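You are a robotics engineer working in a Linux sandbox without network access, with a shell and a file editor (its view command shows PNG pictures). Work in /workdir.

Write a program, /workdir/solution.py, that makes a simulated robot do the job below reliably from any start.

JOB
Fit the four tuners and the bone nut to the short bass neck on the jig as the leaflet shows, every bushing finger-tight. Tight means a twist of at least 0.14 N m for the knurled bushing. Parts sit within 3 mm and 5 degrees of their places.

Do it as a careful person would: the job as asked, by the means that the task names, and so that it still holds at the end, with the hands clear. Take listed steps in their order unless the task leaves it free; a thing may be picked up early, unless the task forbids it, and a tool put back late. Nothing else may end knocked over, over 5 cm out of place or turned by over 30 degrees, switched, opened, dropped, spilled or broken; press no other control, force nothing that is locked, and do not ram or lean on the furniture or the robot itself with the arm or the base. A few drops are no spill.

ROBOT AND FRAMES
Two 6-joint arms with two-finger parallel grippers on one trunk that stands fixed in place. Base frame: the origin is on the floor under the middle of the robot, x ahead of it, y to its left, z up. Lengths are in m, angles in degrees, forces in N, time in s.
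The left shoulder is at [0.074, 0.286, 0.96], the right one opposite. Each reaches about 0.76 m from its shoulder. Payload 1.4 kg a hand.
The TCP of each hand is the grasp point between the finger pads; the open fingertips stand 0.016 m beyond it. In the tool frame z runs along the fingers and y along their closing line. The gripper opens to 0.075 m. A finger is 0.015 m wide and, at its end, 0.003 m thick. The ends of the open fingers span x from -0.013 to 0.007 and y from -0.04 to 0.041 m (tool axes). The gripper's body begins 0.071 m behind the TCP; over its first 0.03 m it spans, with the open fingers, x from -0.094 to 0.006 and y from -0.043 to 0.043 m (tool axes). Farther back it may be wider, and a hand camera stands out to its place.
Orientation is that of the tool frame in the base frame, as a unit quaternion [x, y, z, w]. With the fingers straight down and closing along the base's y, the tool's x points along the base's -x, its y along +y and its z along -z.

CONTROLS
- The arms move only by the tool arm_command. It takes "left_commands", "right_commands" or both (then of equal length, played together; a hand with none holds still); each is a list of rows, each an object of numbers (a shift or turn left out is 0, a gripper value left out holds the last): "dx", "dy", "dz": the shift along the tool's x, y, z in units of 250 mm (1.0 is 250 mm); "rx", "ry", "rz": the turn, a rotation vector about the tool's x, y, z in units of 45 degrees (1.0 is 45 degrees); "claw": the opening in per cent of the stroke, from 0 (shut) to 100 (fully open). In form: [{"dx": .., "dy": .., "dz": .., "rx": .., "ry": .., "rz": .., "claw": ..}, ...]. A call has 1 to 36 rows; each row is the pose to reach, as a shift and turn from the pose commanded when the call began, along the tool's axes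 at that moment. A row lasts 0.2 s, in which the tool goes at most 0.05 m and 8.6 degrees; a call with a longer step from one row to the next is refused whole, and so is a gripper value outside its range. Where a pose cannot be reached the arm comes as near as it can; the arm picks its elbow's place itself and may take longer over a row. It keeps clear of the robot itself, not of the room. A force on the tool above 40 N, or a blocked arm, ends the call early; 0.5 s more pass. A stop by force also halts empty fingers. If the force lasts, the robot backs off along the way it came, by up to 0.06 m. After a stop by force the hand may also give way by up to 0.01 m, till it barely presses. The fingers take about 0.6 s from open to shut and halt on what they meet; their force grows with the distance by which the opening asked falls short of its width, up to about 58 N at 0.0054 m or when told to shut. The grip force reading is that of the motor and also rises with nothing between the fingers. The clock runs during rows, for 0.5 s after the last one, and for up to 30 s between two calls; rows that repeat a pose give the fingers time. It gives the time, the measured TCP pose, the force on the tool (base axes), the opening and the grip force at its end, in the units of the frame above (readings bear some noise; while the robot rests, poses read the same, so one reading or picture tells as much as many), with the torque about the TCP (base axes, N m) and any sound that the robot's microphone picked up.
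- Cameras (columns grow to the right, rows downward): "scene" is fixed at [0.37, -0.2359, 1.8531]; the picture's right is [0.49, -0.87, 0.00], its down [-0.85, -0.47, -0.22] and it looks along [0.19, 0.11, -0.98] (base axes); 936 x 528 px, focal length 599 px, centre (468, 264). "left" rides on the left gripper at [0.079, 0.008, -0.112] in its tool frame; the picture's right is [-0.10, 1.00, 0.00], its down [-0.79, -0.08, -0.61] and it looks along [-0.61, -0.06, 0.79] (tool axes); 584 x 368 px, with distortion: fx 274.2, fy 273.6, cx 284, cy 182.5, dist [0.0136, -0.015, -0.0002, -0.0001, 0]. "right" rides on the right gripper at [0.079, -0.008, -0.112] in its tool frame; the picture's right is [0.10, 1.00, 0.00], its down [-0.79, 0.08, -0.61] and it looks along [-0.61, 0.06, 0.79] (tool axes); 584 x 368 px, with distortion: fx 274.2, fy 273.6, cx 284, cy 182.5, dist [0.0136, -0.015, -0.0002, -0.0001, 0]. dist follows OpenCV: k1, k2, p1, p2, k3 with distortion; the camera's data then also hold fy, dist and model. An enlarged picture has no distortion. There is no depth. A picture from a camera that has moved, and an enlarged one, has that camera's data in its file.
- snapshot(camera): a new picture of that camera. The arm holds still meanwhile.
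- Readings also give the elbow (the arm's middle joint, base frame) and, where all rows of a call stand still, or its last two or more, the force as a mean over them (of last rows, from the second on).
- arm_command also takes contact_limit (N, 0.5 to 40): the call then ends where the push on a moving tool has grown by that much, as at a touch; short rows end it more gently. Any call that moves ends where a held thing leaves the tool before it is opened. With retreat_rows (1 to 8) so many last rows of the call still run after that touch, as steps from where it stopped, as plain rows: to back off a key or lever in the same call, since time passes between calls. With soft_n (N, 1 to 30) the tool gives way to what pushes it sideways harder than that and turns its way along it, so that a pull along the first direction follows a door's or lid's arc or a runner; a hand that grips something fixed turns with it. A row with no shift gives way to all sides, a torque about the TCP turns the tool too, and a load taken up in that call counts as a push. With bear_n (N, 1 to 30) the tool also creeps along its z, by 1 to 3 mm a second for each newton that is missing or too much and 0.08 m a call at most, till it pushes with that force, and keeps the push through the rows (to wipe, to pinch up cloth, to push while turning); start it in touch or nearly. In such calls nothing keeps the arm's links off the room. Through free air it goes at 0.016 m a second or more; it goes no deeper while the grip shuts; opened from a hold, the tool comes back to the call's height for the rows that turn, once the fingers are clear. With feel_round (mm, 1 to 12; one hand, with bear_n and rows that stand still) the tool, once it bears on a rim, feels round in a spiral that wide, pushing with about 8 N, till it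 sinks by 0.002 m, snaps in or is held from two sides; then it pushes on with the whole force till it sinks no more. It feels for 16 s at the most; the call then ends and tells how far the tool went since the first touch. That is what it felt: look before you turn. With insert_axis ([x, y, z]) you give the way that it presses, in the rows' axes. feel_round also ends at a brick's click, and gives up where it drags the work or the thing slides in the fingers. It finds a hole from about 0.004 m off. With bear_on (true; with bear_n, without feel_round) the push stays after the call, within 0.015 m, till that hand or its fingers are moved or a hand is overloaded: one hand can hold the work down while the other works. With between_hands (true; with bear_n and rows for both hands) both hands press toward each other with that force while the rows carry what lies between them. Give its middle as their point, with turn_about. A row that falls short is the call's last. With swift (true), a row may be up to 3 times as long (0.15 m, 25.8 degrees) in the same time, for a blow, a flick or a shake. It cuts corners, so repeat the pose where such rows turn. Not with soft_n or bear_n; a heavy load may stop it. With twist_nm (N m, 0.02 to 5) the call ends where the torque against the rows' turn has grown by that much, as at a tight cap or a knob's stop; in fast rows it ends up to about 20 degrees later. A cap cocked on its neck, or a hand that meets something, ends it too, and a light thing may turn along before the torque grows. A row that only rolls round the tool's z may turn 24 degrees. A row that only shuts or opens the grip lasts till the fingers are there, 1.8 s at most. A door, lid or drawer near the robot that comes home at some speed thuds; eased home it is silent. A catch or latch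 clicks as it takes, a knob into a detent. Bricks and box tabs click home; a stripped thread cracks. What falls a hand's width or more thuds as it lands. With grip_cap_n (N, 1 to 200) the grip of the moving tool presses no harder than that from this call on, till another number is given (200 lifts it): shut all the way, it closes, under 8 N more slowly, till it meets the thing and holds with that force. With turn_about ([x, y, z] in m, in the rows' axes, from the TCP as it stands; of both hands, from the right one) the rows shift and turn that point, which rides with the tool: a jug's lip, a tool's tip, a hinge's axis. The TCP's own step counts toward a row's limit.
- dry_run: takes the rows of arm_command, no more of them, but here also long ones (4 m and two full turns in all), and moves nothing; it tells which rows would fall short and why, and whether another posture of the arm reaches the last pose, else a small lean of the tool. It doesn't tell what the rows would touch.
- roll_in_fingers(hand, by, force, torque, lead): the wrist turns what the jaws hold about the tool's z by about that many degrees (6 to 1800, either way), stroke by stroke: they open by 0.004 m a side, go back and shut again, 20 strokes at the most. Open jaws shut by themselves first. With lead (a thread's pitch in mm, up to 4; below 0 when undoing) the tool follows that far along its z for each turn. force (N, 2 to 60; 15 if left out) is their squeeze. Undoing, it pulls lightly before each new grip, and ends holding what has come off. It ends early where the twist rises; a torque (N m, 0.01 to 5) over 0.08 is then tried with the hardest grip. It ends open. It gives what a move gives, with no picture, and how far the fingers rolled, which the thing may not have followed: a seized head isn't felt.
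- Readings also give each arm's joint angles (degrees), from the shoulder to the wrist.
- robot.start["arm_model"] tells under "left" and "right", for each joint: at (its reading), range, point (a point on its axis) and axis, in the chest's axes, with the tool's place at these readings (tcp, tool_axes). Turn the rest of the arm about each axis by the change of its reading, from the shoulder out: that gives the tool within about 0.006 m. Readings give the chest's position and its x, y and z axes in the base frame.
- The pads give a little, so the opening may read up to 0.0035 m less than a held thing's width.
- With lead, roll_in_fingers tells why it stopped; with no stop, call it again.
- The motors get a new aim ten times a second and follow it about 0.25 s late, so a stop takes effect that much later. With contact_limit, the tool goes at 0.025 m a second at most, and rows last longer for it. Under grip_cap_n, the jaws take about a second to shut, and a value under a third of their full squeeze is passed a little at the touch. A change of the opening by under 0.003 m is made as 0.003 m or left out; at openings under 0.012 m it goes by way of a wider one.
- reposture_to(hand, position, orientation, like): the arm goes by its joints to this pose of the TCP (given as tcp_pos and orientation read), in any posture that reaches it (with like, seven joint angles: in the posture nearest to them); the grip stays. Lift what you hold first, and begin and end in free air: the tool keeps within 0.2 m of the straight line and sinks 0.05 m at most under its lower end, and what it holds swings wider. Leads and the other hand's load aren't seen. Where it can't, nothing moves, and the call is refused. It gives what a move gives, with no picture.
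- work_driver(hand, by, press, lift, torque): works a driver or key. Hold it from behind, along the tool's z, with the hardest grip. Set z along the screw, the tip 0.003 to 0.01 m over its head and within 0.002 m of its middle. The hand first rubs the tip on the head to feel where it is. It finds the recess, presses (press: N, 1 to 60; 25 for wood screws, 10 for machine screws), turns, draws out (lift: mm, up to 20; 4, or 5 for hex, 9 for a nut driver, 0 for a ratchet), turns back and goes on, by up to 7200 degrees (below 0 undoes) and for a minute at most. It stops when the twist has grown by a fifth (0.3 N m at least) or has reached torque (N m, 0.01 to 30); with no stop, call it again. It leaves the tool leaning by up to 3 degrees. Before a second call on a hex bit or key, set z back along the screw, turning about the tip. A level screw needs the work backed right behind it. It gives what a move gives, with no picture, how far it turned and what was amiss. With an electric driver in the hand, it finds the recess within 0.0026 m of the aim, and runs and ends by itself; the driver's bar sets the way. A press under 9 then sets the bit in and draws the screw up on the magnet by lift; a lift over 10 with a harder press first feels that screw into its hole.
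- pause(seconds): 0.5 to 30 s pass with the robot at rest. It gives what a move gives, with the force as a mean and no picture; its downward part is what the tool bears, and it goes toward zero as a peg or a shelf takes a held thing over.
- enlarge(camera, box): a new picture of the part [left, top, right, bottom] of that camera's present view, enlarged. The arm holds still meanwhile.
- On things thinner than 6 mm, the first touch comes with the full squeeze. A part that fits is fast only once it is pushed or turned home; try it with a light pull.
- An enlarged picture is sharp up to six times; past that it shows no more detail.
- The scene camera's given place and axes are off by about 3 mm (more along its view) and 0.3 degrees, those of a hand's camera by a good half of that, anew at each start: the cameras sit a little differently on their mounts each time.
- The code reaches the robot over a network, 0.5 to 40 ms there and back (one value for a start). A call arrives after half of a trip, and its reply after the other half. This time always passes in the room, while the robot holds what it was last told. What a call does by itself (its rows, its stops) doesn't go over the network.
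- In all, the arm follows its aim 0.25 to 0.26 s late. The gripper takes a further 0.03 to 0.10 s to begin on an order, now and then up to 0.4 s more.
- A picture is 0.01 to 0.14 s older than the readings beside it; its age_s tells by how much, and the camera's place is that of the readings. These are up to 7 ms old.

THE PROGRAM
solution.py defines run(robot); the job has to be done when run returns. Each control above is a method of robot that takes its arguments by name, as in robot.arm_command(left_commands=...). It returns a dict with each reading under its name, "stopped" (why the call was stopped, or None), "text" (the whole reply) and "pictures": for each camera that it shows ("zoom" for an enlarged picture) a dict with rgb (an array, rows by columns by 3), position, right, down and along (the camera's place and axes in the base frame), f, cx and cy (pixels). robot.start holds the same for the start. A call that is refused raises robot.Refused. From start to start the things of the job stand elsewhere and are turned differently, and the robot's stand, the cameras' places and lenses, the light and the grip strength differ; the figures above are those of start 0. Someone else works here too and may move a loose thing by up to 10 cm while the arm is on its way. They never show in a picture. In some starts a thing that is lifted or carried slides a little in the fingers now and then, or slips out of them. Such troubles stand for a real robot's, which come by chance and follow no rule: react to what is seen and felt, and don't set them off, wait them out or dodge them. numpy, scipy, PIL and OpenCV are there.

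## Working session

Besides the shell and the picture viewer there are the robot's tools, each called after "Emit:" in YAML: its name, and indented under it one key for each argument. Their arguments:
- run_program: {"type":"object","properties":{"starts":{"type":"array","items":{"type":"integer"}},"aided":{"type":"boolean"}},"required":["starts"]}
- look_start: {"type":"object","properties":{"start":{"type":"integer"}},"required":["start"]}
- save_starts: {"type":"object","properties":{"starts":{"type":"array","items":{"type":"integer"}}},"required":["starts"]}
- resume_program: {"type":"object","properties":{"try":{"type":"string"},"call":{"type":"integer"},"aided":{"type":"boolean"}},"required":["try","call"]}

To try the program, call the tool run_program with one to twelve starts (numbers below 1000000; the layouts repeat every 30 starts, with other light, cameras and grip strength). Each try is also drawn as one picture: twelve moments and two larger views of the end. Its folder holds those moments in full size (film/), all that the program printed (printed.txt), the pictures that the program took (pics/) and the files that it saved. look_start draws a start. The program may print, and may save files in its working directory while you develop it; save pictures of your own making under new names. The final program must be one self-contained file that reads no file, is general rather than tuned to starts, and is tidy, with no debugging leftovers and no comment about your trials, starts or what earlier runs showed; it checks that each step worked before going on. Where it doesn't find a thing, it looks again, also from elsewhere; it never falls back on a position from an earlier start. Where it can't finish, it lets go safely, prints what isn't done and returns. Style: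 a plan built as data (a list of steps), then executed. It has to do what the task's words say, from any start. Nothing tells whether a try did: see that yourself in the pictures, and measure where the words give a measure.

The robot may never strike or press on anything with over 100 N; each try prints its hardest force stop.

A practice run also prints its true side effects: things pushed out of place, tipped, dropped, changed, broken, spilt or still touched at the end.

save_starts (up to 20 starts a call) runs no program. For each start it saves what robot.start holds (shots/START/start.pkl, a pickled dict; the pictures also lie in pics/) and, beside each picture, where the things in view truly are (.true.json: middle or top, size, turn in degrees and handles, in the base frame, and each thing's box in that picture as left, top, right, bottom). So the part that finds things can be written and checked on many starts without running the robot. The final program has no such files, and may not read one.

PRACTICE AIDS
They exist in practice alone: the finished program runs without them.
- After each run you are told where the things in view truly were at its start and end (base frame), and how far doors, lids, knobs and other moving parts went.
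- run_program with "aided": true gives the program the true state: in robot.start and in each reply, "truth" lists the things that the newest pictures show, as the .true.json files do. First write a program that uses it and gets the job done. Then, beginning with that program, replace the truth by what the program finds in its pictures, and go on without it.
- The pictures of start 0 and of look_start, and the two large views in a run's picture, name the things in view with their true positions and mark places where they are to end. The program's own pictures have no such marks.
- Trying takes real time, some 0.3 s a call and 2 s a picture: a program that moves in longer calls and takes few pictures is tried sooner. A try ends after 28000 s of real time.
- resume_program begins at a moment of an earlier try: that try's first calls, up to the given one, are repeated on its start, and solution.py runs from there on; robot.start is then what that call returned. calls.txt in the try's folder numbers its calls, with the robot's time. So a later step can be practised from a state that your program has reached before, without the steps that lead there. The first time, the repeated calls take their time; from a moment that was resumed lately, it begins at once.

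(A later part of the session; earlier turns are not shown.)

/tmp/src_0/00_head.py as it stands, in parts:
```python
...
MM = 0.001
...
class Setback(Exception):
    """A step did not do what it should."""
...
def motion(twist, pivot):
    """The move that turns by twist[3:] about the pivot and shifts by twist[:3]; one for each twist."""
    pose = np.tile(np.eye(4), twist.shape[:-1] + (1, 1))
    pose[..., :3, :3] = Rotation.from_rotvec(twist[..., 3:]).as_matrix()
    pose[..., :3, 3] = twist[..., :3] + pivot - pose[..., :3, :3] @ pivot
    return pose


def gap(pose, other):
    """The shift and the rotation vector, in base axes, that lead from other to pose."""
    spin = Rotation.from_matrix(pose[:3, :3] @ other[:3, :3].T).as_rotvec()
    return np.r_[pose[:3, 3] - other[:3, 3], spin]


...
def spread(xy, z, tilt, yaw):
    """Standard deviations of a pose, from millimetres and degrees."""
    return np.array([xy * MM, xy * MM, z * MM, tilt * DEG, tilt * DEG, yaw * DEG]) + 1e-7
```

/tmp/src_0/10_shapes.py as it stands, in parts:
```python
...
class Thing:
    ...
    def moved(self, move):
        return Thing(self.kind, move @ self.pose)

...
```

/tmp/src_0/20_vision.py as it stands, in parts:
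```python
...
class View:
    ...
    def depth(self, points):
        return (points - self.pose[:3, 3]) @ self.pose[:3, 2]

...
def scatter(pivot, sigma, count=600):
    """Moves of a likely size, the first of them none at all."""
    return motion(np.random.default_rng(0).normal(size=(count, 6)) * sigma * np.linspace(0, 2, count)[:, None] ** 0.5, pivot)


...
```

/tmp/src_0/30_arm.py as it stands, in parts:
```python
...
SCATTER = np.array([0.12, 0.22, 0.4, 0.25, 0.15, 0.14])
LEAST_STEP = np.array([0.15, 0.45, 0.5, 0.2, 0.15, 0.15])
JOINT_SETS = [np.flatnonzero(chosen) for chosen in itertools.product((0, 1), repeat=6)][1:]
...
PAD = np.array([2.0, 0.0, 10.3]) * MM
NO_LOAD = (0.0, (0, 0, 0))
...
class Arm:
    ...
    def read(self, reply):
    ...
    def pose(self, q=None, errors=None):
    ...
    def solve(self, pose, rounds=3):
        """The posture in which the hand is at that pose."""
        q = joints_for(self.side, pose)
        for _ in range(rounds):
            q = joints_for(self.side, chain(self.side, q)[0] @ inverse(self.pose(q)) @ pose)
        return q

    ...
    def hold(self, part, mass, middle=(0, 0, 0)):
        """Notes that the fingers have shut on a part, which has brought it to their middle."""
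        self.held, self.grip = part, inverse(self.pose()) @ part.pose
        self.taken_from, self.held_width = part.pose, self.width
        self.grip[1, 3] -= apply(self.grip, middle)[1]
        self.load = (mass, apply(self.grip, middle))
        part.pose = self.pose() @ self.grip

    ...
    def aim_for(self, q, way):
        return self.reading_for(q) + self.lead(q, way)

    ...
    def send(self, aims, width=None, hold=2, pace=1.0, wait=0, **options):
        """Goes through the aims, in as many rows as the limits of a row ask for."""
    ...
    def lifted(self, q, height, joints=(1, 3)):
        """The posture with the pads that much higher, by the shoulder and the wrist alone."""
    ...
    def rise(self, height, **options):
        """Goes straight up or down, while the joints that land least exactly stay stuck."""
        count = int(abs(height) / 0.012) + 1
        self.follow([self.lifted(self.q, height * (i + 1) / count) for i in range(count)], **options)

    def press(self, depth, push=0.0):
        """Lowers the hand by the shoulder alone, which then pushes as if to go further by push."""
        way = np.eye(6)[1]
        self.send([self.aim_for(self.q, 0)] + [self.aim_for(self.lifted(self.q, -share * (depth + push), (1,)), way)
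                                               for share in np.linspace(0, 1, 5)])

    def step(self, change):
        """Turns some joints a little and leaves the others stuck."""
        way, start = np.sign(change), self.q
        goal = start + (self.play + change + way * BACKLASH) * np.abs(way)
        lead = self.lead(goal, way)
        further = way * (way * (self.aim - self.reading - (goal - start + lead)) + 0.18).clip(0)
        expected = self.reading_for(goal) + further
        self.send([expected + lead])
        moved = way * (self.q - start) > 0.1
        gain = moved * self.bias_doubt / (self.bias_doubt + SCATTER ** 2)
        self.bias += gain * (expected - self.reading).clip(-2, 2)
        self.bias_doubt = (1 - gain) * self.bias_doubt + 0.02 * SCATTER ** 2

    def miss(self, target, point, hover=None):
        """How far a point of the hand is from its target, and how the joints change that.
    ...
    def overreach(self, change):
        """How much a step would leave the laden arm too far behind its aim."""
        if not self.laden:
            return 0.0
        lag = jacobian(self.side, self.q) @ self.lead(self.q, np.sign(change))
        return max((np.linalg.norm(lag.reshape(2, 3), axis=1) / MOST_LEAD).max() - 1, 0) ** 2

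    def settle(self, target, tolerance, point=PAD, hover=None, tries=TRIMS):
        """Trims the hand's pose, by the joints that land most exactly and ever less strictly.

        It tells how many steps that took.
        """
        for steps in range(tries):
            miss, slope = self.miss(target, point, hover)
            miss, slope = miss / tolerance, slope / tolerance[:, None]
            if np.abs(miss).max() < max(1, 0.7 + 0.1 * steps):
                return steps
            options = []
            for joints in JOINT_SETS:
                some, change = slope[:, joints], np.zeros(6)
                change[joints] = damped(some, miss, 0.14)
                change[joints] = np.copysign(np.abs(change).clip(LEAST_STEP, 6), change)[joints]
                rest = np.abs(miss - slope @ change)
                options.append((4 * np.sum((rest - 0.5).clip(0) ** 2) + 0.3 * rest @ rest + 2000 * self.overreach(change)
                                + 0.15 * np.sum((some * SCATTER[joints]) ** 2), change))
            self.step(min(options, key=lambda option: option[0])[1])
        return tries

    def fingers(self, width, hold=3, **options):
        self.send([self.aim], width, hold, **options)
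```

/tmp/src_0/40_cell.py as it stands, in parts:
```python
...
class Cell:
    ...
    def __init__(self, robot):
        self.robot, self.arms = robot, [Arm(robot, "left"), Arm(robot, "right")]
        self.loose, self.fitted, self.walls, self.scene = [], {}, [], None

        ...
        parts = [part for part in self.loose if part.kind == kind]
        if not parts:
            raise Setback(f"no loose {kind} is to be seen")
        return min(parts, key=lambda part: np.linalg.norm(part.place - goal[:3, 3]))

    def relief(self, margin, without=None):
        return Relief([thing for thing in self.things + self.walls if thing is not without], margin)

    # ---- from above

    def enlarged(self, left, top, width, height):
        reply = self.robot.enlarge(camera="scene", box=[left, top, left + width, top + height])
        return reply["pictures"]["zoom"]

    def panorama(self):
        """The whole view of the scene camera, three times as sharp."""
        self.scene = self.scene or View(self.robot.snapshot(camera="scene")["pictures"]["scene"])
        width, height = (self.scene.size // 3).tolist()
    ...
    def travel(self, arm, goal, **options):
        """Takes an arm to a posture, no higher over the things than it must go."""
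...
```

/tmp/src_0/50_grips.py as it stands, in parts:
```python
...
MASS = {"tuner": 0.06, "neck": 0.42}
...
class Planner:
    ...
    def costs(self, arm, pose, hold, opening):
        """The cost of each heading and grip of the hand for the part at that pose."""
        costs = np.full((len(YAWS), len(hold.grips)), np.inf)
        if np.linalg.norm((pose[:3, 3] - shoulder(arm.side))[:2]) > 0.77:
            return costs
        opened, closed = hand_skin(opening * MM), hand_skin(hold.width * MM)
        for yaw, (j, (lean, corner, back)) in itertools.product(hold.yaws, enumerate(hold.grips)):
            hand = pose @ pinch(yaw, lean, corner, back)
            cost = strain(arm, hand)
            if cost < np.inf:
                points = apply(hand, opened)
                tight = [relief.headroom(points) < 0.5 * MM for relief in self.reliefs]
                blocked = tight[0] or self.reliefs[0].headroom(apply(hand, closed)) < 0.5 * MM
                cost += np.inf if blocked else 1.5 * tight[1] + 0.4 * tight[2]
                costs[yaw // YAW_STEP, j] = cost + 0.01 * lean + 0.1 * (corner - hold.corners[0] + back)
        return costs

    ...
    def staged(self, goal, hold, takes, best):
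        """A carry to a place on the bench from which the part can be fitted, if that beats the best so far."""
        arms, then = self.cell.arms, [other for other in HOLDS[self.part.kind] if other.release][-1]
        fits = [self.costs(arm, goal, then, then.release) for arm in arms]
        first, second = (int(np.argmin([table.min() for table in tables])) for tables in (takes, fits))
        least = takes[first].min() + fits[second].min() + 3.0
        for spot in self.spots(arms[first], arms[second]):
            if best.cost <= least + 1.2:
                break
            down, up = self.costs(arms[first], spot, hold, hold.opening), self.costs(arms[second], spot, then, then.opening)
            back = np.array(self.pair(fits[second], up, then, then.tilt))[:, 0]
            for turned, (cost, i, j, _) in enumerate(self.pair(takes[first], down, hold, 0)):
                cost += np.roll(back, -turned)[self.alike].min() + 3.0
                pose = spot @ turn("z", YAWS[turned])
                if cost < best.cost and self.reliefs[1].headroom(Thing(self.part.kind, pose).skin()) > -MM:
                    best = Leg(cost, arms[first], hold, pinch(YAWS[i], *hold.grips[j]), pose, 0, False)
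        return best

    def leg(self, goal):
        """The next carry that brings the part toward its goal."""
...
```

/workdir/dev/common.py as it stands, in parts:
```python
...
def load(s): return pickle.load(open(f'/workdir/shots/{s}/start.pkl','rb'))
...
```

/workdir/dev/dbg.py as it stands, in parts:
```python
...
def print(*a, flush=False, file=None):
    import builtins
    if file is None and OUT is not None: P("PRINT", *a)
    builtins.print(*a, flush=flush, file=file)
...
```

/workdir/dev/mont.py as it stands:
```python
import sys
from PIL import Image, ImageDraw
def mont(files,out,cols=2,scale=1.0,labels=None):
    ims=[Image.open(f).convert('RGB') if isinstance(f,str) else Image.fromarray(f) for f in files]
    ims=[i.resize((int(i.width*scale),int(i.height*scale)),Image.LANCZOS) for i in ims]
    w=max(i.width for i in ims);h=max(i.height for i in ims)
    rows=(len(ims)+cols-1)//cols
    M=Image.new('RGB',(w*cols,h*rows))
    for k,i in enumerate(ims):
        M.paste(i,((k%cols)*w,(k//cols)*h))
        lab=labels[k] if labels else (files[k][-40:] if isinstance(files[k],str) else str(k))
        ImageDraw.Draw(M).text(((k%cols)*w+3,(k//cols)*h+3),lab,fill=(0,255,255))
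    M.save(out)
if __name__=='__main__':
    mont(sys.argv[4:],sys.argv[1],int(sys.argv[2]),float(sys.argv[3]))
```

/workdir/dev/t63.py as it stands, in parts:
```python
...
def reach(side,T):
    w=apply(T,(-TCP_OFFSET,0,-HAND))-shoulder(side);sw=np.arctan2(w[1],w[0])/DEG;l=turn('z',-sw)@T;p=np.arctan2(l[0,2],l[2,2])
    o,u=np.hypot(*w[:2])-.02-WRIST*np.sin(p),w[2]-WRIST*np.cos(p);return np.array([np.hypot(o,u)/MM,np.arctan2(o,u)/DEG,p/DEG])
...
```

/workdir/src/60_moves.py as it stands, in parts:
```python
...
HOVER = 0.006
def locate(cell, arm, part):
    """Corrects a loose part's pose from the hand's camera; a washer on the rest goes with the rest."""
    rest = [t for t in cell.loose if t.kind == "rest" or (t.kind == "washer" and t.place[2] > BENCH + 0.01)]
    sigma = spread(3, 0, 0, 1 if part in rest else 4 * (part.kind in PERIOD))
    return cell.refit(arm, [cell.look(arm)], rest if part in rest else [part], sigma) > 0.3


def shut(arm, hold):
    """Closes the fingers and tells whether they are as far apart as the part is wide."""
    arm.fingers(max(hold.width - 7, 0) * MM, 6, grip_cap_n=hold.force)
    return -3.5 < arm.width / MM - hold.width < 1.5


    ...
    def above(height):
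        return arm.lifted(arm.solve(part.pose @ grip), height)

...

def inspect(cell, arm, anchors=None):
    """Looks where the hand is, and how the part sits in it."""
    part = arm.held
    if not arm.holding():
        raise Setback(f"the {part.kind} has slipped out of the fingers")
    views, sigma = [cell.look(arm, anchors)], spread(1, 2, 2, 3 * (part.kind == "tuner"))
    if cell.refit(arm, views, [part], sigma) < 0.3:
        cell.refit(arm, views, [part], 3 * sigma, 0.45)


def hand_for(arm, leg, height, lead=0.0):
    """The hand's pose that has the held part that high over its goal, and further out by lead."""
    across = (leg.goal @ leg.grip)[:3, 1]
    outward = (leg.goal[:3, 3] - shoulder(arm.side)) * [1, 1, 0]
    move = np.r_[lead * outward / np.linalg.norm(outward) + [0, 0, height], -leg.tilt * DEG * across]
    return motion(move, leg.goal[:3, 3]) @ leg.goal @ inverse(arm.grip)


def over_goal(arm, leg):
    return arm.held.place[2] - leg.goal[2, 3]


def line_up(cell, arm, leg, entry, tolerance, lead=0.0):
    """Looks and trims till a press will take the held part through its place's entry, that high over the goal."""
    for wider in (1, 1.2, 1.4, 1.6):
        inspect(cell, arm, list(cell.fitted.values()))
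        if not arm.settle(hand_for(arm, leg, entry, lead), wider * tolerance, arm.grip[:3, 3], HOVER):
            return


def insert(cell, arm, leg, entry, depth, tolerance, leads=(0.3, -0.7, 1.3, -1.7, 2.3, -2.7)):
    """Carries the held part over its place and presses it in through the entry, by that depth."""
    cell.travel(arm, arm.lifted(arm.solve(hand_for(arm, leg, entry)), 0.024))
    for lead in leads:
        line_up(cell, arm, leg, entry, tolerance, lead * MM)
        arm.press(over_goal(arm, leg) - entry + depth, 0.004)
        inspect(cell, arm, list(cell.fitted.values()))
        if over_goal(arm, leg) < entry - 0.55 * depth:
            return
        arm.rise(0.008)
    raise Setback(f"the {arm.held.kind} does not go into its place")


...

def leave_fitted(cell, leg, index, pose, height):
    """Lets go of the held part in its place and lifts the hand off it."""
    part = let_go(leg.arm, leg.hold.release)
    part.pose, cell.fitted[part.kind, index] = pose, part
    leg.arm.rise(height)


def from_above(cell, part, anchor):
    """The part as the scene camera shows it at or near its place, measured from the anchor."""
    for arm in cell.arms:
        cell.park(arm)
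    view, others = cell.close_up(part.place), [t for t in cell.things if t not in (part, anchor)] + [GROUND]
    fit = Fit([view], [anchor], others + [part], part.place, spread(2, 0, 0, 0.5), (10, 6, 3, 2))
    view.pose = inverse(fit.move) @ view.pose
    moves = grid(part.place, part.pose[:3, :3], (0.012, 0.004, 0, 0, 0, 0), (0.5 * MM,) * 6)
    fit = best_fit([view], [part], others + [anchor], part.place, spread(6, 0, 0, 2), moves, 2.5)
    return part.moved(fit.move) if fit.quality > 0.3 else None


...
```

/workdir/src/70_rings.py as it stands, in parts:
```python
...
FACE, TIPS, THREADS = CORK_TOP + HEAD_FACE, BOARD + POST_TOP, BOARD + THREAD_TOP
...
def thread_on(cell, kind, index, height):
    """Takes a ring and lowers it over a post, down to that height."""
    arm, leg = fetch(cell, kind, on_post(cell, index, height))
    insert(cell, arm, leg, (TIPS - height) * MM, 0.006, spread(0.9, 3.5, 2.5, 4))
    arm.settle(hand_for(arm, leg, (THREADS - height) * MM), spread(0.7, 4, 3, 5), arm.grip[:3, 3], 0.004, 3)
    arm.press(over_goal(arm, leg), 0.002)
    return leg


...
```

```bash
cd /workdir; cat dev/dbg.py dev/e11.py dev/build.py dev/t70.py; cat dev/mock.py; ls runs* tries* 2>/dev/null | head -50; ls
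```

```text
import pickle, time, copy, os, traceback
np.set_printoptions(linewidth=200, suppress=True, precision=1)
LOG = []
class Spy:
    def __init__(s, robot):
        s.r, s.n, s.t, s.truth, s.start, s.Refused, s.last = robot, 0, 0.0, None, robot.start, robot.Refused, robot.start
    def __getattr__(s, name):
        def call(**k):
            s.n += 1
            r = getattr(s.r, name)(**k)
            if "time_s" in r: s.t = r["time_s"]; s.last = r
            if r.get("truth"): s.truth = r["truth"]
            t = r.get("text", "")
            if r.get("stopped") or "sound" in t.lower() or "heard" in t.lower():
                P("  !", r.get("stopped"), [l for l in t.split("\n") if "sound" in l.lower() or "heard" in l.lower()])
            return r
        return call
SPY = None
def P(*a):
    print("[%d %.0fs]" % (SPY.n, SPY.t), *a, flush=True, file=OUT)
OUT = None
def six(g): return np.r_[g[:3] / MM, g[3:] / DEG]
def pack(view):
    return dict(jpg=cv2.imencode(".jpg", view.rgb, [1, 95])[1], pose=view.pose.copy(), focal=view.focal, centre=view.centre, bend=view.bend)
def state(cell):
    ids = {id(t): k for k, t in cell.fitted.items()}
    return dict(loose=[(t.kind, t.pose.copy()) for t in cell.loose], fitted={k: t.pose.copy() for k, t in cell.fitted.items()},
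        walls=[(t.kind, t.pose.copy()) for t in cell.walls],
        arms=[dict({k: copy.deepcopy(v) for k, v in a.__dict__.items() if k not in ("robot", "held")}, held=a.held and a.held.kind) for a in cell.arms])
def restore(cell, st):
    cell.loose = [Thing(*t) for t in st["loose"]]; cell.walls = [Thing(*t) for t in st["walls"]]
    cell.fitted = {k: Thing(k[0], p) for k, p in st["fitted"].items()}
    for a, d in zip(cell.arms, st["arms"]):
        a.__dict__.update(copy.deepcopy(d)); a.adrift = d.get("adrift", False)
        if a.held: a.held = Thing(a.held, a.pose() @ a.grip)
def note(cell, tag, arm=None, view=None, **k):
    LOG.append(dict(tag=tag, n=SPY.n, t=SPY.t, arm=arm and arm.name, view=view and pack(view), state=state(cell), truth=SPY.truth, **k))
SENDS = []
def dump(): pickle.dump(LOG, open("log.pkl", "wb")); pickle.dump(SENDS, open("sends.pkl", "wb"))
_send = Arm.send
def send(self, aims, width=None, hold=2, pace=1.0, **k):
    import sys
    d = dict(n=SPY.n + 1, side=self.side, q0=self.q.copy(), r0=self.reading.copy(), aim0=self.aim.copy(), aims=np.array(aims), load=self.load, held=self.held and self.held.kind, by=[sys._getframe(i).f_code.co_name for i in (1, 2, 3)], bias=self.bias.copy(), pace=pace, hold=hold)
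    try: _send(self, aims, width, hold, pace, **k)
    except Halt:
        P("  HALT", SPY.last["text"].replace("\n", " | ")[:int(os.environ.get("HL", 260))]); raise
    SENDS.append(dict(d, q1=self.q.copy(), r1=self.reading.copy(), t=SPY.t, width=self.width, force=SPY.last[self.name + "_ft_force"], moment=SPY.last[self.name + "_moment"]))
Arm.send = send
def resume(robot, table):
    """table: [(run, call)]; picks the entry whose joint readings match the start."""
    cell = begin(robot)
    if os.getcwd().startswith("/tmp/mock"): return None
    import glob
    best = None
    for run, n in table:
        L = pickle.load(open(glob.glob("/workdir/runs/%s*/log.pkl" % run)[0], "rb")); e = [e for e in L if e["n"] == n][-1]
        d = max(np.abs(d["reading"] - a.reading).max() for d, a in zip(e["state"]["arms"], cell.arms)) + abs(e["t"] - robot.start["time_s"])
        if best is None or d < best[0]: best = d, run, n, e
    d, run, n, e = best
    restore(cell, e.get("after", e["state"])); SPY.n = n
    for a in cell.arms: a.read(robot.start)
    cell.scene = View(robot.snapshot(camera="scene")["pictures"]["scene"]); SPY.n += 1
    P("resumed", run, n, "off %.2f" % d); return cell
_look, _refit, _close_up, _settle, _learn = Cell.look, Cell.refit, Cell.close_up, Arm.settle, Arm.learn
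_Fit = Fit.__init__
LASTFIT = []
def fit_init(self, *a, **k):
    _Fit(self, *a, **k); LASTFIT[:] = [self]
Fit.__init__ = fit_init
def look(self, arm, *a, **k):
    before, t0, hv = arm.pose() , time.process_time(), self.hand_view
    seen = []
    self.hand_view = lambda arm: seen.append(hv(arm)) or seen[0]
    try:
        view = _look(self, arm, *a, **k)
    finally:
        del self.hand_view
        f = LASTFIT[0]
        P("look", arm.name[0], six(gap(arm.pose(), before)), "q %.2f n %d cpu %.1f" % (f.quality, f.count, time.process_time() - t0), "el %.0f/%.0f c %.0f" % (arm.reading[2], arm.q[2], (arm.errors[TOOL_SHIFT] - arm.offset_slope @ arm.errors[:6])[0] / MM))
        note(self, "look", arm, seen[0])
    return view
def refit(self, arm, views, things, *a, **k):
    thing = things[0]; before = thing.pose
    q = _refit(self, arm, views, things, *a, **k)
    P(" refit", thing.kind, six(gap(thing.pose, before)), "q %.2f n %d" % (q, LASTFIT[0].count), "at", (apply(inverse(self.jig.pose), thing.place)) / MM)
    if LOG and LOG[-1]["n"] == SPY.n: LOG[-1]["after"] = state(self)
    return q
def close_up(self, place):
    view = _close_up(self, place); note(self, "zoom", None, view); return view
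def settle(self, target, tolerance, point=PAD, hover=None, tries=TRIMS):
    m = self.miss(target, point, hover)[0]
    n = _settle(self, target, tolerance, point, hover, tries)
    P(" settle", six(m), *(("->", six(self.miss(target, point, hover)[0]), n, "steps", "FAILED" * (n == tries)) if n else ()))
    return n
Cell.look, Cell.refit, Cell.close_up, Arm.settle = look, refit, close_up, settle
def begin(robot):
    global SPY, OUT
    SPY = Spy(robot); OUT = None if os.getcwd().startswith("/tmp/mock") else open("log.txt", "w")
    return Cell(SPY)
_leg, _fingers, _press = Planner.leg, Arm.fingers, Arm.press
def leg(self, goal):
    t0 = time.process_time(); l = _leg(self, goal)
    def d(T): return "%.0f,%.0f y%.0f l%.0f" % (T[0, 3] / MM, T[1, 3] / MM, np.arctan2(-T[0, 1], T[1, 1]) / DEG, 180 - slant(T))
    P("LEG", self.part.kind, l.arm.name, d(self.part.pose @ l.grip), "->", d(l.goal @ l.grip), "w", l.hold.width, "tilt", l.tilt, "last" if l.last else "stage", "cost %.1f cpu %.1f" % (l.cost, time.process_time() - t0))
    return l
def fingers(self, width, *a, **k):
    self.mock_width = MOCKW[0]
    _fingers(self, width, *a, **k); P(" fingers %.1f -> %.1f  %.0f N" % (width / MM, self.width / MM, SPY.last[self.name + "_grip_force"]))
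def press(arm, *a, **k):
    b = arm.pose(); _press(arm, *a, **k); P(" press", six(gap(arm.pose(), b)), "of %.1f" % (a[0] / MM), "F", SPY.last[arm.name + "_ft_force"], "part", arm.held and (arm.held.place - [0, 0, BENCH]) / MM)
MOCKW = [0]
_take = take
def take(cell, part, leg):
    MOCKW[0] = leg.hold.width * MM
    return _take(cell, part, leg)
Planner.leg, Arm.fingers, Arm.press = leg, fingers, press

_neck_leg = neck_leg
def neck_leg(cell, neck, seat):
    t0 = time.process_time(); l = _neck_leg(cell, neck, seat); g = l.grip; MOCKW[0] = l.hold.width * MM
    P("LEG neck", l.arm.name, "y %.0f cant %.0f lean %.0f roll %d width %.1f cost %.1f cpu %.1f" % (apply(g, PAD)[1] / MM, np.arctan2(g[0, 2], -g[2, 2]) / DEG, np.arcsin(g[1, 2]) / DEG, l.tilt, l.hold.width, l.cost, time.process_time() - t0))
    return l
_inspect_neck = inspect_neck
def inspect_neck(cell, arm, *a):
    h = _inspect_neck(cell, arm, *a)
    seat = cell.jig.pose @ shift(z=CORK_TOP * MM) @ shift(*HEAD_MIDDLE)
    P("  head", six(gap(arm.held.pose @ shift(*HEAD_MIDDLE), seat)), "w %.1f" % (arm.width / MM), "F", SPY.last[arm.name + "_ft_force"], "lag", arm.aim - arm.reading)
    return h

_stroke, _straddle, _back = Spanner.stroke, Spanner.straddle, Spanner.swing_back
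def straddle(self):
    MOCKW[0] = self.arm.mock_width = 0.02
    g = self.grips
    P("SWEEP", self.arm.name, "lean %.0f yaw %.0f..%.0f" % (180 - slant(g[0]), *[np.arctan2(-T[0, 1], T[1, 1]) / DEG for T in (g[0], g[-1])]))
    _straddle(self)
def swing_back(self):
    n = SPY.n; _back(self); self.m0 = six(self.arm.miss(self.bushing.pose @ self.grips[0], PAD)[0])[:3], (SPY.n - n) // 2
def stroke(self, force, length=None):
    arm = self.arm
    r = _stroke(self, force, length)
    P("STROKE f%d" % force, "short" if length else "long", "w %.1f" % (arm.width / MM), "start", *self.m0, "trim", self.trim / MM, "end", six(arm.miss(self.bushing.pose @ self.grips[:length][-1], PAD)[0])[:3], "h %.1f" % (self.height / MM), "twist", r and "%.2f" % r)
    if os.getcwd().startswith("/tmp/mock") and force == 200 and self.height < 1e-4: return 0.3
    return r
Spanner.stroke, Spanner.straddle, Spanner.swing_back = stroke, straddle, swing_back
_carry_out, _survey, _run = carry_out, Cell.survey, run
def print(*a, flush=False, file=None):
    import builtins
    if file is None and OUT is not None: P("PRINT", *a)
    builtins.print(*a, flush=flush, file=file)
def carry_out(cell, step):
    P("STEP", step.name); note(cell, "step", step=step.name)
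    r = _carry_out(cell, step); dump(); return r
def survey(self):
    try: _survey(self)
    finally: P("SURVEY", collections.Counter(t.kind for t in self.loose).most_common())
Cell.survey = survey
_panorama = Cell.panorama
def panorama(self):
    v = _panorama(self); note(self, "panorama", None, v); return v
Cell.panorama = panorama
_nfa = from_above
def from_above(cell, part, anchor):
    n = _nfa(cell, part, anchor); P("ABOVE", part.kind, n and apply(inverse(cell.jig.pose), n.place) / MM, "q %.2f n %d" % (LASTFIT[0].quality, LASTFIT[0].count)); return n
def run_from(cell, first=0, last=None, skip=()):
    try:
        left = list(itertools.dropwhile(lambda step: carry_out(cell, step), [s for s in PLAN[first:last] if s.action not in skip]))
        for arm in cell.arms:
            with contextlib.suppress(Setback, SPY.Refused): stand_down(cell, arm)
        P("LEFT", [s.name for s in left]); note(cell, "end")
    except Exception:
        traceback.print_exc()
    dump()
def run(robot):
    run_from(begin(robot))
def run(robot):
    run_from(begin(robot), skip=(tighten,))
import glob,sys
s=''.join(open(f).read().rstrip('\n')+'\n\n\n' for f in sorted(glob.glob('/workdir/src/*.py')))
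for extra in sys.argv[1:]: s+=open(extra).read()+'\n\n'
open('/workdir/solution.py','w').write(s.rstrip('\n')+'\n')
compile(s,'solution.py','exec');print('built',s.count('\n'),'lines')
from lib import *
S=pickle.load(open(glob.glob(f'/workdir/runs/{sys.argv[1]}/sends.pkl')[0],'rb'))
a,b=int(sys.argv[2]),int(sys.argv[3])
for s in S:
    if a<=s['n']<=b:
        side=s['side'];T0,T1=chain(side,s['q0'])[0],chain(side,s['q1'])[0]
        print(s['n'],s['by'][0][:6],'daim',s['aims'][-1]-s['aim0'],'dr',s['r1']-s['r0'],'lag',s['aims'][-1]-s['r1'],'dpad',(apply(T1,PAD)-apply(T0,PAD))/MM,'F',s['force'])
print('r',s['r1'],'bias',s['bias'])
"""Kinematic mock: perfect looks, ideal friction. usage: mock.py start..."""
import sys,pickle,os,numpy as np,time
G={'__name__':'sol'};exec(compile(open(os.environ.get('SOL','/workdir/solution.py')).read(),'/workdir/solution.py','exec'),G)
globals().update({k:v for k,v in G.items() if not k.startswith('__')})
class Robot:
    Refused=RuntimeError
    def __init__(s,n):
        s.start=pickle.load(open(f'/workdir/shots/{n}/start.pkl','rb'));s.r=dict(s.start,stopped=None,text='');s.aim={};s.t=0;s.n=n
    def put(s,h,q):
        side=1 if h=='right' else -1
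        s.r[h+'_joint angles']=np.insert(q,2,0);s.r[h+'_tcp_pos']=chain(side,q)[0][:3,3];s.r['time_s']=s.t
    def reposture_to(s,hand,like,**k):
        s.aim[hand]=np.delete(like,2);s.put(hand,s.aim[hand]);s.t+=2;return dict(s.r)
    def arm_command(s,**k):
        for h in('left','right'):
            rows=k.get(h+'_commands')
            if not rows: continue
            assert len(rows)<=36
            side=1 if h=='right' else -1;T0=chain(side,s.aim[h])[0];q=np.delete(s.r[h+'_joint angles'],2);A=[a for a in CELL[0].arms if a.name==h][0]
            prev=np.zeros(6)
            for r in rows:
                cur=np.array([r[a] for a in('dx','dy','dz','rx','ry','rz')]);assert np.linalg.norm((cur-prev)[:3])*.25<.05;prev=cur
                T=T0@motion(np.array([r[a] for a in('dx','dy','dz','rx','ry','rz')])*np.repeat([.25,45*DEG],3),np.zeros(3))
                aim=s.aim[h]=joints_for(side,T);s.t+=.2
                for _ in range(2): q=np.clip(q,aim-A.lead(q,1),aim-A.lead(q,-1))
                if 'claw' in r: s.r[h+'_grip_width']=max(r['claw']*.00075,getattr(A,'mock_width',0))
            s.put(h,q)
        s.t+=.5;return dict(s.r)
    def pause(s,seconds): s.t+=seconds;return dict(s.r)
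CELL=[]
def survey(self):
    CELL[:]=[self]
    for a in self.arms: self.park(a)
    if self.walls: return
    L=pickle.load(open(f'/workdir/dev/layouts.pkl','rb'))[self.robot.r.n if hasattr(self.robot.r,'n') else self.robot.n]
    self.loose=[Thing(*t) for t in L if t[0]!='jig'];self.fitted['jig',0]=[Thing(*t) for t in L if t[0]=='jig'][0]
    rightmost=min(t.skin()[:,1].min() for t in self.things)
    self.walls=[Thing('rear',self.jig.pose),Thing('side',standing(self.jig.place[0],rightmost-.05))]
def look(self,arm,*a,**k):
    if arm.mount is None: arm.errors[3]=float(os.environ.get('P','0').split(',')[-1 if arm.side>0 else 0]);arm.q=arm.reading+arm.nudge(arm.reading)
    arm.mount=np.eye(4)
Cell.survey=survey;Cell.look=look;Cell.refit=lambda *a,**k:0.9;Cell.close_up=lambda *a:None;Spanner.look=lambda s:None;G["from_above"]=lambda c,p,a:p
if os.path.exists('/workdir/dev/mock_extra.py'): exec(open('/workdir/dev/mock_extra.py').read())
os.makedirs('/tmp/mock',exist_ok=True);os.chdir('/tmp/mock')
for n in sys.argv[1:]:
    t0=time.time();R=Robot(int(n));G['run'](R);print('mock',n,'sim %.0f s, cpu %.0f s'%(R.t,time.time()-t0))
runs:
001_start0
003_start0
004_start9
005_start14
006_start14
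007_start14
007_start3
007_start9
008_start14
008_start3
008_start9
009_start0
009_start1
009_start10
009_start11
009_start14
009_start2
009_start3
009_start4
009_start5
009_start6
009_start7
009_start8
010_start0
010_start1
011_start1
012_start0
012_start1
013_start1
014_start1
015_start0
016_start1
017_start1
018_start1
019_start1
020_start1
021_start1
022_start1
023_start1
024_start0
024_start2
024_start3
024_start9
025_start3
026_start0
026_start10
026_start11
026_start4
026_start5
dev
pics
runs
shots
solution.py
src
start0
```

```bash
cd /workdir; cp -r src /tmp/src_1; cat > dev/t80.py <<'E'
from lib import *
for r in sorted(glob.glob('/workdir/runs/032*')):
    S=pickle.load(open(r+'/sends.pkl','rb'))
    N=[s for s in S if s['held']=='neck']
    if N:
        print(r[-8:],len(N),'neck bias first',np.round(N[0]['bias'],2),'last',np.round(N[-1]['bias'],2))
    B=np.array([s['bias'] for s in S if s['held']!='neck'])
    print('     others mean',np.round(B.mean(0),2),'sd',np.round(B.std(0),2))
E
cd dev; python t80.py 2>&1 | sed 's/  */ /g'; cat lib.py | head -60
```

```text
2_start0 16 neck bias first [-0.02 0.06 0. 0.11 0.01 -0.05] last [-0.02 0.05 -0.08 0.39 0.07 0.07]
 others mean [ 0. 0.1 -0.06 0.09 -0.02 0.01] sd [0.06 0.15 0.24 0.17 0.05 0.05]
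2_start1 10 neck bias first [-0.15 0.17 -0.84 0.11 -0.13 -0.18] last [-0.15 0.29 -0.34 0.23 -0.13 -0.15]
 others mean [-0.04 0.01 -0.22 0.03 -0.13 -0.1 ] sd [0.11 0.18 0.42 0.14 0.06 0.07]
_start12 8 neck bias first [ 0.06 0.15 0.27 -0.18 0.02 -0.08] last [ 0.06 0.11 0.27 -0.17 0.03 -0.08]
 others mean [ 0.03 0.05 0.16 -0.12 0.05 -0. ] sd [0.03 0.06 0.11 0.12 0.06 0.07]
_start13 9 neck bias first [ 0.01 0.02 0. -0.2 0.05 -0.1 ] last [ 0.01 -0.01 0. -0.22 0.06 -0.1 ]
 others mean [ 0.01 -0.09 0.1 -0.23 0.01 0.02] sd [0.04 0.14 0.12 0.13 0.06 0.1 ]
_start14 10 neck bias first [-0.04 0.13 -0.18 -0.01 0.09 0.02] last [-0.03 0.16 -0.18 0.12 0.09 0.06]
 others mean [-0.03 0.07 -0.08 0.06 0.02 0.02] sd [0.08 0.12 0.12 0.09 0.07 0.03]
2_start6 12 neck bias first [-0.04 0.2 0.14 0.26 -0.08 0.04] last [-0.02 0.06 0.22 0.25 -0.09 -0.02]
 others mean [ 0.02 0.14 0.04 0.08 -0.06 -0. ] sd [0.08 0.21 0.14 0.16 0.12 0.06]
2_start7 12 neck bias first [-0.08 0.1 -0.05 -0.07 -0.06 0.09] last [-0.14 0.2 0.11 0.02 -0.12 0.09]
 others mean [-0.1 0.17 0.27 -0.48 -0.11 -0.01] sd [0.09 0.25 0.22 0.61 0.23 0.13]
2_start8 13 neck bias first [ 0.01 0.23 -0.65 0.08 -0.03 0.02] last [-0.1 0.32 -0.83 0.75 -0. 0.08]
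 others mean [-0.04 0.04 -0.53 0.19 0.01 0.04] sd [0.09 0.13 0.39 0.2 0.09 0.06]
import glob,pickle,json,time,sys
for _f in sorted(glob.glob('/workdir/src/*.py')): exec(compile(open(_f).read(),_f,'exec'))
from PIL import Image
from mont import mont
np.set_printoptions(linewidth=200,suppress=True,precision=2)
def truth(s): return json.load(open(f'/workdir/shots/{s}/pics/000_scene.true.json'))['things']
def overlay(view,things,others=(),k=1,crop=None,flip=False,spacing=4):
    im=view.rgb.clip(0,255).astype(np.uint8)
    im=cv2.resize(im,None,fx=k,fy=k,interpolation=cv2.INTER_CUBIC)
    e=Edges(view,list(things),list(others),spacing)
    if len(e.points):
        f,c=e.offsets(np.eye(4),2)
        for p,ff,cc in zip(view.project(e.points),f,c):
            col=(0,255,0) if cc>0.3 and abs(ff)<1 else (255,0,0) if cc>0.3 else (0,80,255)
            x,y=int(p[0]*k),int(p[1]*k); im[max(y-(k>1),0):y+1,max(x-(k>1),0):x+1]=col
    if crop is not None: im=im[crop[1]*k:crop[3]*k,crop[0]*k:crop[2]*k]
    return np.ascontiguousarray(im[::-1,::-1] if flip else im)
def flat(view,z,x0,x1,y0,y1,res):
    X,Y=np.meshgrid(np.arange(x1,x0,-res),np.arange(y1,y0,-res),indexing='ij')
    return view.colours(view.project(np.stack([X,Y,np.full_like(X,z)],-1)),0.3).astype(np.uint8)
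def from_truth(T):
    out=[]
    for t in T:
        c=t['centre'];n=t['name'];y=t['yaw']
        if n=='short bass neck': out.append(Thing('neck',standing(c[0],c[1],y+90)@shift(0.0175,0.2645)))
        if n=='bass tuner': out.append(Thing('tuner',standing(c[0],c[1],y+90)@shift(-0.0205)))
        if n=='washer': out.append(Thing('washer',standing(c[0],c[1],0,0.015)))
        if n=='knurled bushing': out.append(Thing('bushing',standing(c[0],c[1])))
        if n=='bone nut': out.append(Thing('nut',standing(c[0],c[1],y+90)))
    w=[t for t in out if t.kind=='washer']
    out.append(Thing('rest',standing(*w[0].place[:2],np.degrees(np.arctan2(*(w[0].place-w[-1].place)[[1,0]]))-90)))
    return out
BENCHT=Thing('bench',standing(0.6,0))
def unpack(d):
    v=View.__new__(View);v.rgb=cv2.imdecode(d['jpg'],1);v.size=np.array(v.rgb.shape[1::-1]);v.focal,v.centre,v.bend,v.pose,v.blurred=d['focal'],d['centre'],d['bend'],d['pose'].copy(),{}
    return v
def cell_of(st):
    c=Cell.__new__(Cell);c.loose=[Thing(*t) for t in st['loose']];c.walls=[Thing(*t) for t in st['walls']];c.fitted={k:Thing(k[0],p) for k,p in st['fitted'].items()};c.arms=[]
    for d in st['arms']:
        a=Arm.__new__(Arm);a.__dict__.update(d);c.arms.append(a)
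        if a.held: a.held=Thing(a.held,a.pose()@a.grip)
    return c
def log(run): return pickle.load(open(sorted(glob.glob(f'/workdir/runs/{run}*/log.pkl'),key=len)[0],'rb'))
def shown(e,k=1,crop=None,bare=False):
    c=cell_of(e.get('after',e['state']));v=unpack(e['view']);T=c.things+[a.held for a in c.arms if a.held]
    for a in c.arms:
        if a.name==e['arm']: v.pose=a.pose()@a.mount
        if a.mount is not None: T+=hand_parts(a.pose(),a.width)
    return overlay(v,[] if bare else T,[GROUND],k,crop,bool(e['arm']))
```

```bash
cd /workdir; python - <<'E'
import re
def sub(f,a,b,n=1):
    s=open(f).read(); assert s.count(a)>=1,(f,a); assert n==0 or s.count(a)==n,(f,a,s.count(a)); open(f,'w').write(s.replace(a,b))
A='src/30_arm.py'
sub(A,"LEAST_STEP = np.array","MOST_BIAS = np.array([0.15, 0.25, 0, 0.3, 0.15, 0.15])\nLEAST_STEP = np.array")
sub(A,"        self.bias += gain * (expected - self.reading).clip(-2, 2)\n","        self.bias = (self.bias + gain * (expected - self.reading).clip(-1, 1)).clip(-MOST_BIAS, MOST_BIAS)\n")
sub(A,'''    def step(self, change):''','''    def bear(self, push):
        """After a move down, has the shoulder push as if to go further by that much."""
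        self.send([self.aim + self.lifted(self.q, -push, (1,)) - self.q])

    def step(self, change):''')
sub(A,'''                options.append((4 * np.sum((rest - 0.5).clip(0) ** 2) + 0.3 * rest @ rest + 2000 * self.overreach(change)
                                + 0.15 * np.sum((some * SCATTER[joints]) ** 2), change))
''','''                cost = 4 * np.sum((rest - 0.5).clip(0) ** 2) + 0.3 * rest @ rest + 2000 * self.overreach(change)
                options.append((cost + 0.15 * np.sum((some * SCATTER[joints]) ** 2), change))
''')
V='src/20_vision.py'
sub(V,'''    return motion(np.random.default_rng(0).normal(size=(count, 6)) * sigma * np.linspace(0, 2, count)[:, None] ** 0.5, pivot)
''','''    sizes = np.linspace(0, 2, count)[:, None] ** 0.5
    return motion(np.random.default_rng(0).normal(size=(count, 6)) * sigma * sizes, pivot)
''')
G='src/50_grips.py'
sub(G,'''            down, up = self.costs(arms[first], spot, hold, hold.opening), self.costs(arms[second], spot, then, then.opening)
''','''            down = self.costs(arms[first], spot, hold, hold.opening)
            up = self.costs(arms[second], spot, then, then.opening)
''')
sub(G,'''                cost += np.inf if blocked else 1.5 * tight[1] + 0.4 * tight[2]
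''','''                cost += np.inf if blocked else 1.5 * tight[1] + 0.4 * tight[2] + self.cell.misgiving(hand)
''')
C='src/40_cell.py'
sub(C,"self.loose, self.fitted, self.walls, self.scene = [], {}, [], None","self.loose, self.fitted, self.walls, self.missed, self.scene = [], {}, [], [], None")
sub(C,'''    # ---- from above
''','''    def misgiving(self, hand):
        """The cost of a pose of the hand that is like one in which it has missed a part."""
        return sum(3 * np.exp(-np.sum((gap(hand, pose) / spread(25, 4, 20, 20)) ** 2)) for pose in self.missed)

    # ---- from above
''')
M='src/60_moves.py'
s=open(M).read()
a=s.index('def take(cell'); b=s.index('def inspect(')
s=s[:a]+'''def reach(cell, arm, part, grip):
    """Brings the open fingers round a part; where trims do not get there, they come down on it from above."""
    def height():
        return -arm.miss(part.pose @ grip, PAD)[0][2]

    arm.rise(0.004 - height())
    locate(cell, arm, part)
    if arm.settle(part.pose @ grip, spread(1.2, 0.9, 1.5, 1.5), tries=8) < 8:
        return True
    for _ in range(3):
        arm.rise(0.01)
        locate(cell, arm, part)
        arm.settle(part.pose @ grip, spread(1.2, 3, 1.5, 1.5), hover=0.009)
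        arm.press(height())
        if height() > 0.0015:
            arm.bear(height() + 0.001)
        if (np.abs(arm.miss(part.pose @ grip, PAD)[0]) < spread(3, 2.5, 3, 3)).all():
            return True
    return False


def take(cell, part, leg):
    """Closes the fingers on a loose part and lifts it."""
    arm, grip = leg.arm, leg.grip
    cell.missed.append(part.pose @ grip)
    cell.travel(arm, arm.lifted(arm.solve(part.pose @ grip), 0.045), width=leg.hold.opening * MM)
    if not locate(cell, arm, part):
        raise Setback(f"the {part.kind} is not where it was")
    arm.settle(arm.pose(arm.lifted(arm.solve(part.pose @ grip), 0.045)), spread(2.5, 10, 2, 2))
    if not reach(cell, arm, part, grip):
        raise Setback(f"the hand does not get to the {part.kind}")
    if not shut(arm, leg.hold):
        raise Setback(f"the fingers missed the {part.kind}")
    if leg.hold.squares:
        squaring = np.r_[0, 0, 0, np.cross((part.pose @ grip)[:3, 1], arm.pose()[:3, 1])]
        part.pose = motion(squaring, part.place) @ part.pose
    cell.missed.pop()
    cell.loose.remove(part)
    arm.hold(part, MASS.get(part.kind, 0.0))
    arm.rise(0.02)


'''+s[b:]
a=s.index('def insert(cell'); b=s.index('def leave_fitted(')
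s=s[:a]+'''def push_to(cell, arm, leg, height):
    """Pushes a little harder each time, till the held part is seen to be less than that high over its goal."""
    for push in (0, 0.008, 0.012):
        if push:
            arm.bear(push)
        inspect(cell, arm, list(cell.fitted.values()))
        if over_goal(arm, leg) < height:
            return np.hypot(*(arm.held.place - leg.goal[:3, 3])[:2]) < 0.006
    return False


def insert(cell, arm, leg, entry, depth, tolerance, leads=(0.3, -0.7, 1.3, -1.7, 2.3, -2.7)):
    """Carries the held part over its place and presses it in through the entry, by that depth."""
    cell.travel(arm, arm.lifted(arm.solve(hand_for(arm, leg, entry)), 0.024))
    for lead in leads:
        line_up(cell, arm, leg, entry, tolerance, lead * MM)
        arm.press(over_goal(arm, leg) - entry + depth, 0.004)
        if push_to(cell, arm, leg, entry - 0.55 * depth):
            return
        arm.rise(entry + HOVER - over_goal(arm, leg))
    raise Setback(f"the {arm.held.kind} does not go into its place")


def let_go(arm, width):
    """Opens the fingers; an arm that has carried a heavy load first stops bearing it."""
    laden, arm.load = arm.laden, NO_LOAD
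    if laden:
        arm.send([arm.aim_for(arm.q, 0)], hold=1)
    arm.fingers(width * MM)
    part, arm.held = arm.held, None
    return part


'''+s[b:]
s=s.replace("return part.moved(fit.move) if fit.quality > 0.3 else None","return part.moved(fit.move) if fit.quality > 0.5 else None")
open(M,'w').write(s)
R='src/70_rings.py'
sub(R,'''    arm.settle(hand_for(arm, leg, (THREADS - height) * MM), spread(0.7, 4, 3, 5), arm.grip[:3, 3], 0.004, 3)
    arm.press(over_goal(arm, leg), 0.002)
    return leg
''','''    arm.rise(-over_goal(arm, leg) - 0.002)
    if not push_to(cell, arm, leg, (THREADS + 4 - height) * MM):
        raise Setback(f"the {kind} does not go down its post")
    return leg
''')
E
grep -n "leave_fitted" -A6 src/60_moves.py | head -20
```

```text
124:def leave_fitted(cell, leg, index, pose, height):
125-    """Lets go of the held part in its place and lifts the hand off it."""
126-    part = let_go(leg.arm, leg.hold.release)
127-    part.pose, cell.fitted[part.kind, index] = pose, part
128-    leg.arm.rise(height)
129-
130-
--
204:    leave_fitted(cell, leg, index, leg.goal, 0.04)
205-    confirm(cell, arm, ("tuner", index), spread(1, 1, 1, 2))
```

```bash
cd /workdir; python - <<'E'
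def sub(f,a,b,n=1):
    s=open(f).read(); assert s.count(a)==n,(f,a,s.count(a)); open(f,'w').write(s.replace(a,b))
sub('src/60_moves.py',"arm.rise(entry + HOVER - over_goal(arm, leg))","arm.rise(0.008 + max(entry - over_goal(arm, leg), 0))")
E
python dev/build.py dev/dbg.py dev/e11.py; (timeout 280 python dev/mock.py 7 > /tmp/m7.txt 2>&1; tail -3 /tmp/m7.txt; grep -c PRINT /tmp/m7.txt); for r in runs/026* runs/024*; do echo $r; grep -hE "PRINT|  ! " $r/log.txt | cut -c1-200 | head -8; done
```

```text
built 2036 lines
[175 346s]  fingers 30.0 -> 30.0  0 N
[178 354s] LEFT []
mock 7 sim 355 s, cpu 44 s
0
runs/026_start0
[388 612s] PRINT bushing 1 on its post: the bushing does not sit in its place
[440 697s] PRINT bushing 1 on its post: the bushing does not sit in its place
[523 823s] PRINT bushing 1 on its post: the bushing does not go into its place
[542 854s] PRINT bushing 1 on its post: the bushing is not where it was
[631 964s] PRINT bushing 1 on its post: the bushing does not go into its place
runs/026_start10
runs/026_start11
[133 174s] PRINT tuner 3 in its pocket: the left camera does not show what it should
[267 371s]   ! stopped in row 7 (right hand): the arm was blocked; the commanded pose is now the measured one []
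[267 371s] PRINT the neck over the posts: the right arm was stopped: stopped in row 7 (right hand): the arm was blocked; the commanded pose is now the measured one
[303 427s]   ! stopped in row 7 (right hand): the arm was blocked; the commanded pose is now the measured one []
[303 427s] PRINT the neck over the posts: the right arm was stopped: stopped in row 7 (right hand): the arm was blocked; the commanded pose is now the measured one
[337 483s]   ! stopped in row 7 (right hand): the arm was blocked; the commanded pose is now the measured one []
[337 483s] PRINT the neck over the posts: the right arm was stopped: stopped in row 7 (right hand): the arm was blocked; the commanded pose is now the measured one
[358 503s] PRINT the neck over the posts: no loose neck is to be seen
runs/026_start4
[33 48s] PRINT tuner 1 in its pocket: the left camera does not show what it should
[219 284s] PRINT tuner 3 in its pocket: the tuner does not go into its place
[329 432s] PRINT the neck over the posts: the left camera does not show what it should
[346 450s] PRINT the neck over the posts: no loose neck is to be seen
[355 450s] PRINT the neck over the posts: no loose neck is to be seen
[364 450s] PRINT the neck over the posts: no loose neck is to be seen
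[373 450s] PRINT the neck over the posts: no loose neck is to be seen
runs/026_start5
[201 251s] PRINT washer 1 on its post: the left camera does not show what it should
[228 290s] PRINT washer 1 on its post: the left camera does not show what it should
[291 378s] PRINT washer 2 on its post: the left camera does not show what it should
[367 495s] PRINT washer 4 on its post: the left camera does not show what it should
[395 539s] PRINT washer 4 on its post: the left camera does not show what it should
[423 581s] PRINT washer 4 on its post: the fingers missed the washer
[436 591s] PRINT washer 4 on its post: no arm can take the washer where it has to go
[445 591s] PRINT washer 4 on its post: no arm can take the washer where it has to go
runs/026_start6
[219 324s]   ! stopped in row 3 (left hand): the arm was blocked; the commanded pose is now the measured one []
[219 324s] PRINT the neck over the posts: the left arm was stopped: stopped in row 3 (left hand): the arm was blocked; the commanded pose is now the measured one
[299 429s] PRINT washer 1 on its post: the left camera does not show what it should
[319 451s] PRINT washer 1 on its post: no arm can take the washer where it has to go
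[328 451s] PRINT washer 1 on its post: no arm can take the washer where it has to go
[337 451s] PRINT washer 1 on its post: no arm can take the washer where it has to go
[346 451s] PRINT washer 1 on its post: no arm can take the washer where it has to go
runs/026_start7
[217 282s] PRINT washer 3 on its post: the left camera does not show what it should
[297 396s] PRINT bushing 1 on its post: the hand does not get to the bushing
[412 558s] PRINT bushing 4 on its post: the left camera does not show what it should
[427 584s] PRINT bushing 4 on its post: the left camera does not show what it should
[442 608s] PRINT bushing 4 on its post: the left camera does not show what it should
[457 634s] PRINT bushing 4 on its post: the left camera does not show what it should
[471 660s]   ! stopped in row 33 (left hand): the force on the tool passed its limit at 40 N (the readings are from after the stop); the commanded pose is now the measured one []
[471 660s] PRINT bushing 4 on its post: the left arm was stopped: stopped in row 33 (left hand): the force on the tool passed its limit at 40 N (the readings are from after the stop); the commanded po
runs/026_start8
[262 353s] PRINT washer 2 on its post: the washer does not sit in its place
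[330 456s] PRINT washer 4 on its post: no loose washer is to be seen
[343 466s] PRINT washer 4 on its post: no loose washer is to be seen
[352 466s] PRINT washer 4 on its post: no loose washer is to be seen
[361 466s] PRINT washer 4 on its post: no loose washer is to be seen
[370 466s] PRINT washer 4 on its post: no loose washer is to be seen
runs/024_start0
[228 359s] PRINT the neck over the posts: the right camera does not show what it should
[262 408s] PRINT the neck over the posts: the right camera does not show what it should
[297 458s] PRINT the neck over the posts: the right camera does not show what it should
[331 505s] PRINT the neck over the posts: the right camera does not show what it should
[362 550s] PRINT the neck over the posts: the right camera does not show what it should
runs/024_start2
[120 152s] PRINT tuner 2 in its pocket: the tuner does not go into its place
[300 386s]   ! stopped in row 7 (left hand): the held thing left the tool; the commanded pose is now the measured one []
[300 386s] PRINT the neck over the posts: the left arm was stopped: stopped in row 7 (left hand): the held thing left the tool; the commanded pose is now the measured one
[579 914s]   ! stopped in row 18 (left hand): the held thing left the tool; the commanded pose is now the measured one []
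[850 1675s]   ! stopped in row 27 (left hand): the held thing left the tool; the commanded pose is now the measured one []
runs/024_start3
[183 209s] PRINT tuner 2 in its pocket: the tuner does not go into its place
[271 309s] PRINT tuner 2 in its pocket: the tuner does not go into its place
[406 465s] PRINT tuner 3 in its pocket: the tuner does not go into its place
[739 1065s]   ! stopped in row 26 (left hand): the held thing left the tool; the commanded pose is now the measured one []
runs/024_start9
[184 252s] PRINT tuner 2 in its pocket: the tuner does not go into its place
[478 591s] PRINT tuner 4 in its pocket: the tuner does not go into its place
[496 620s] PRINT tuner 4 in its pocket: the tuner is not where it was
[882 1301s] PRINT bushing 1 tight: the fingers do not get round the bushing
[1068 1770s]   ! stopped in row 17 (left hand): the held thing left the tool; the commanded pose is now the measured one []
```

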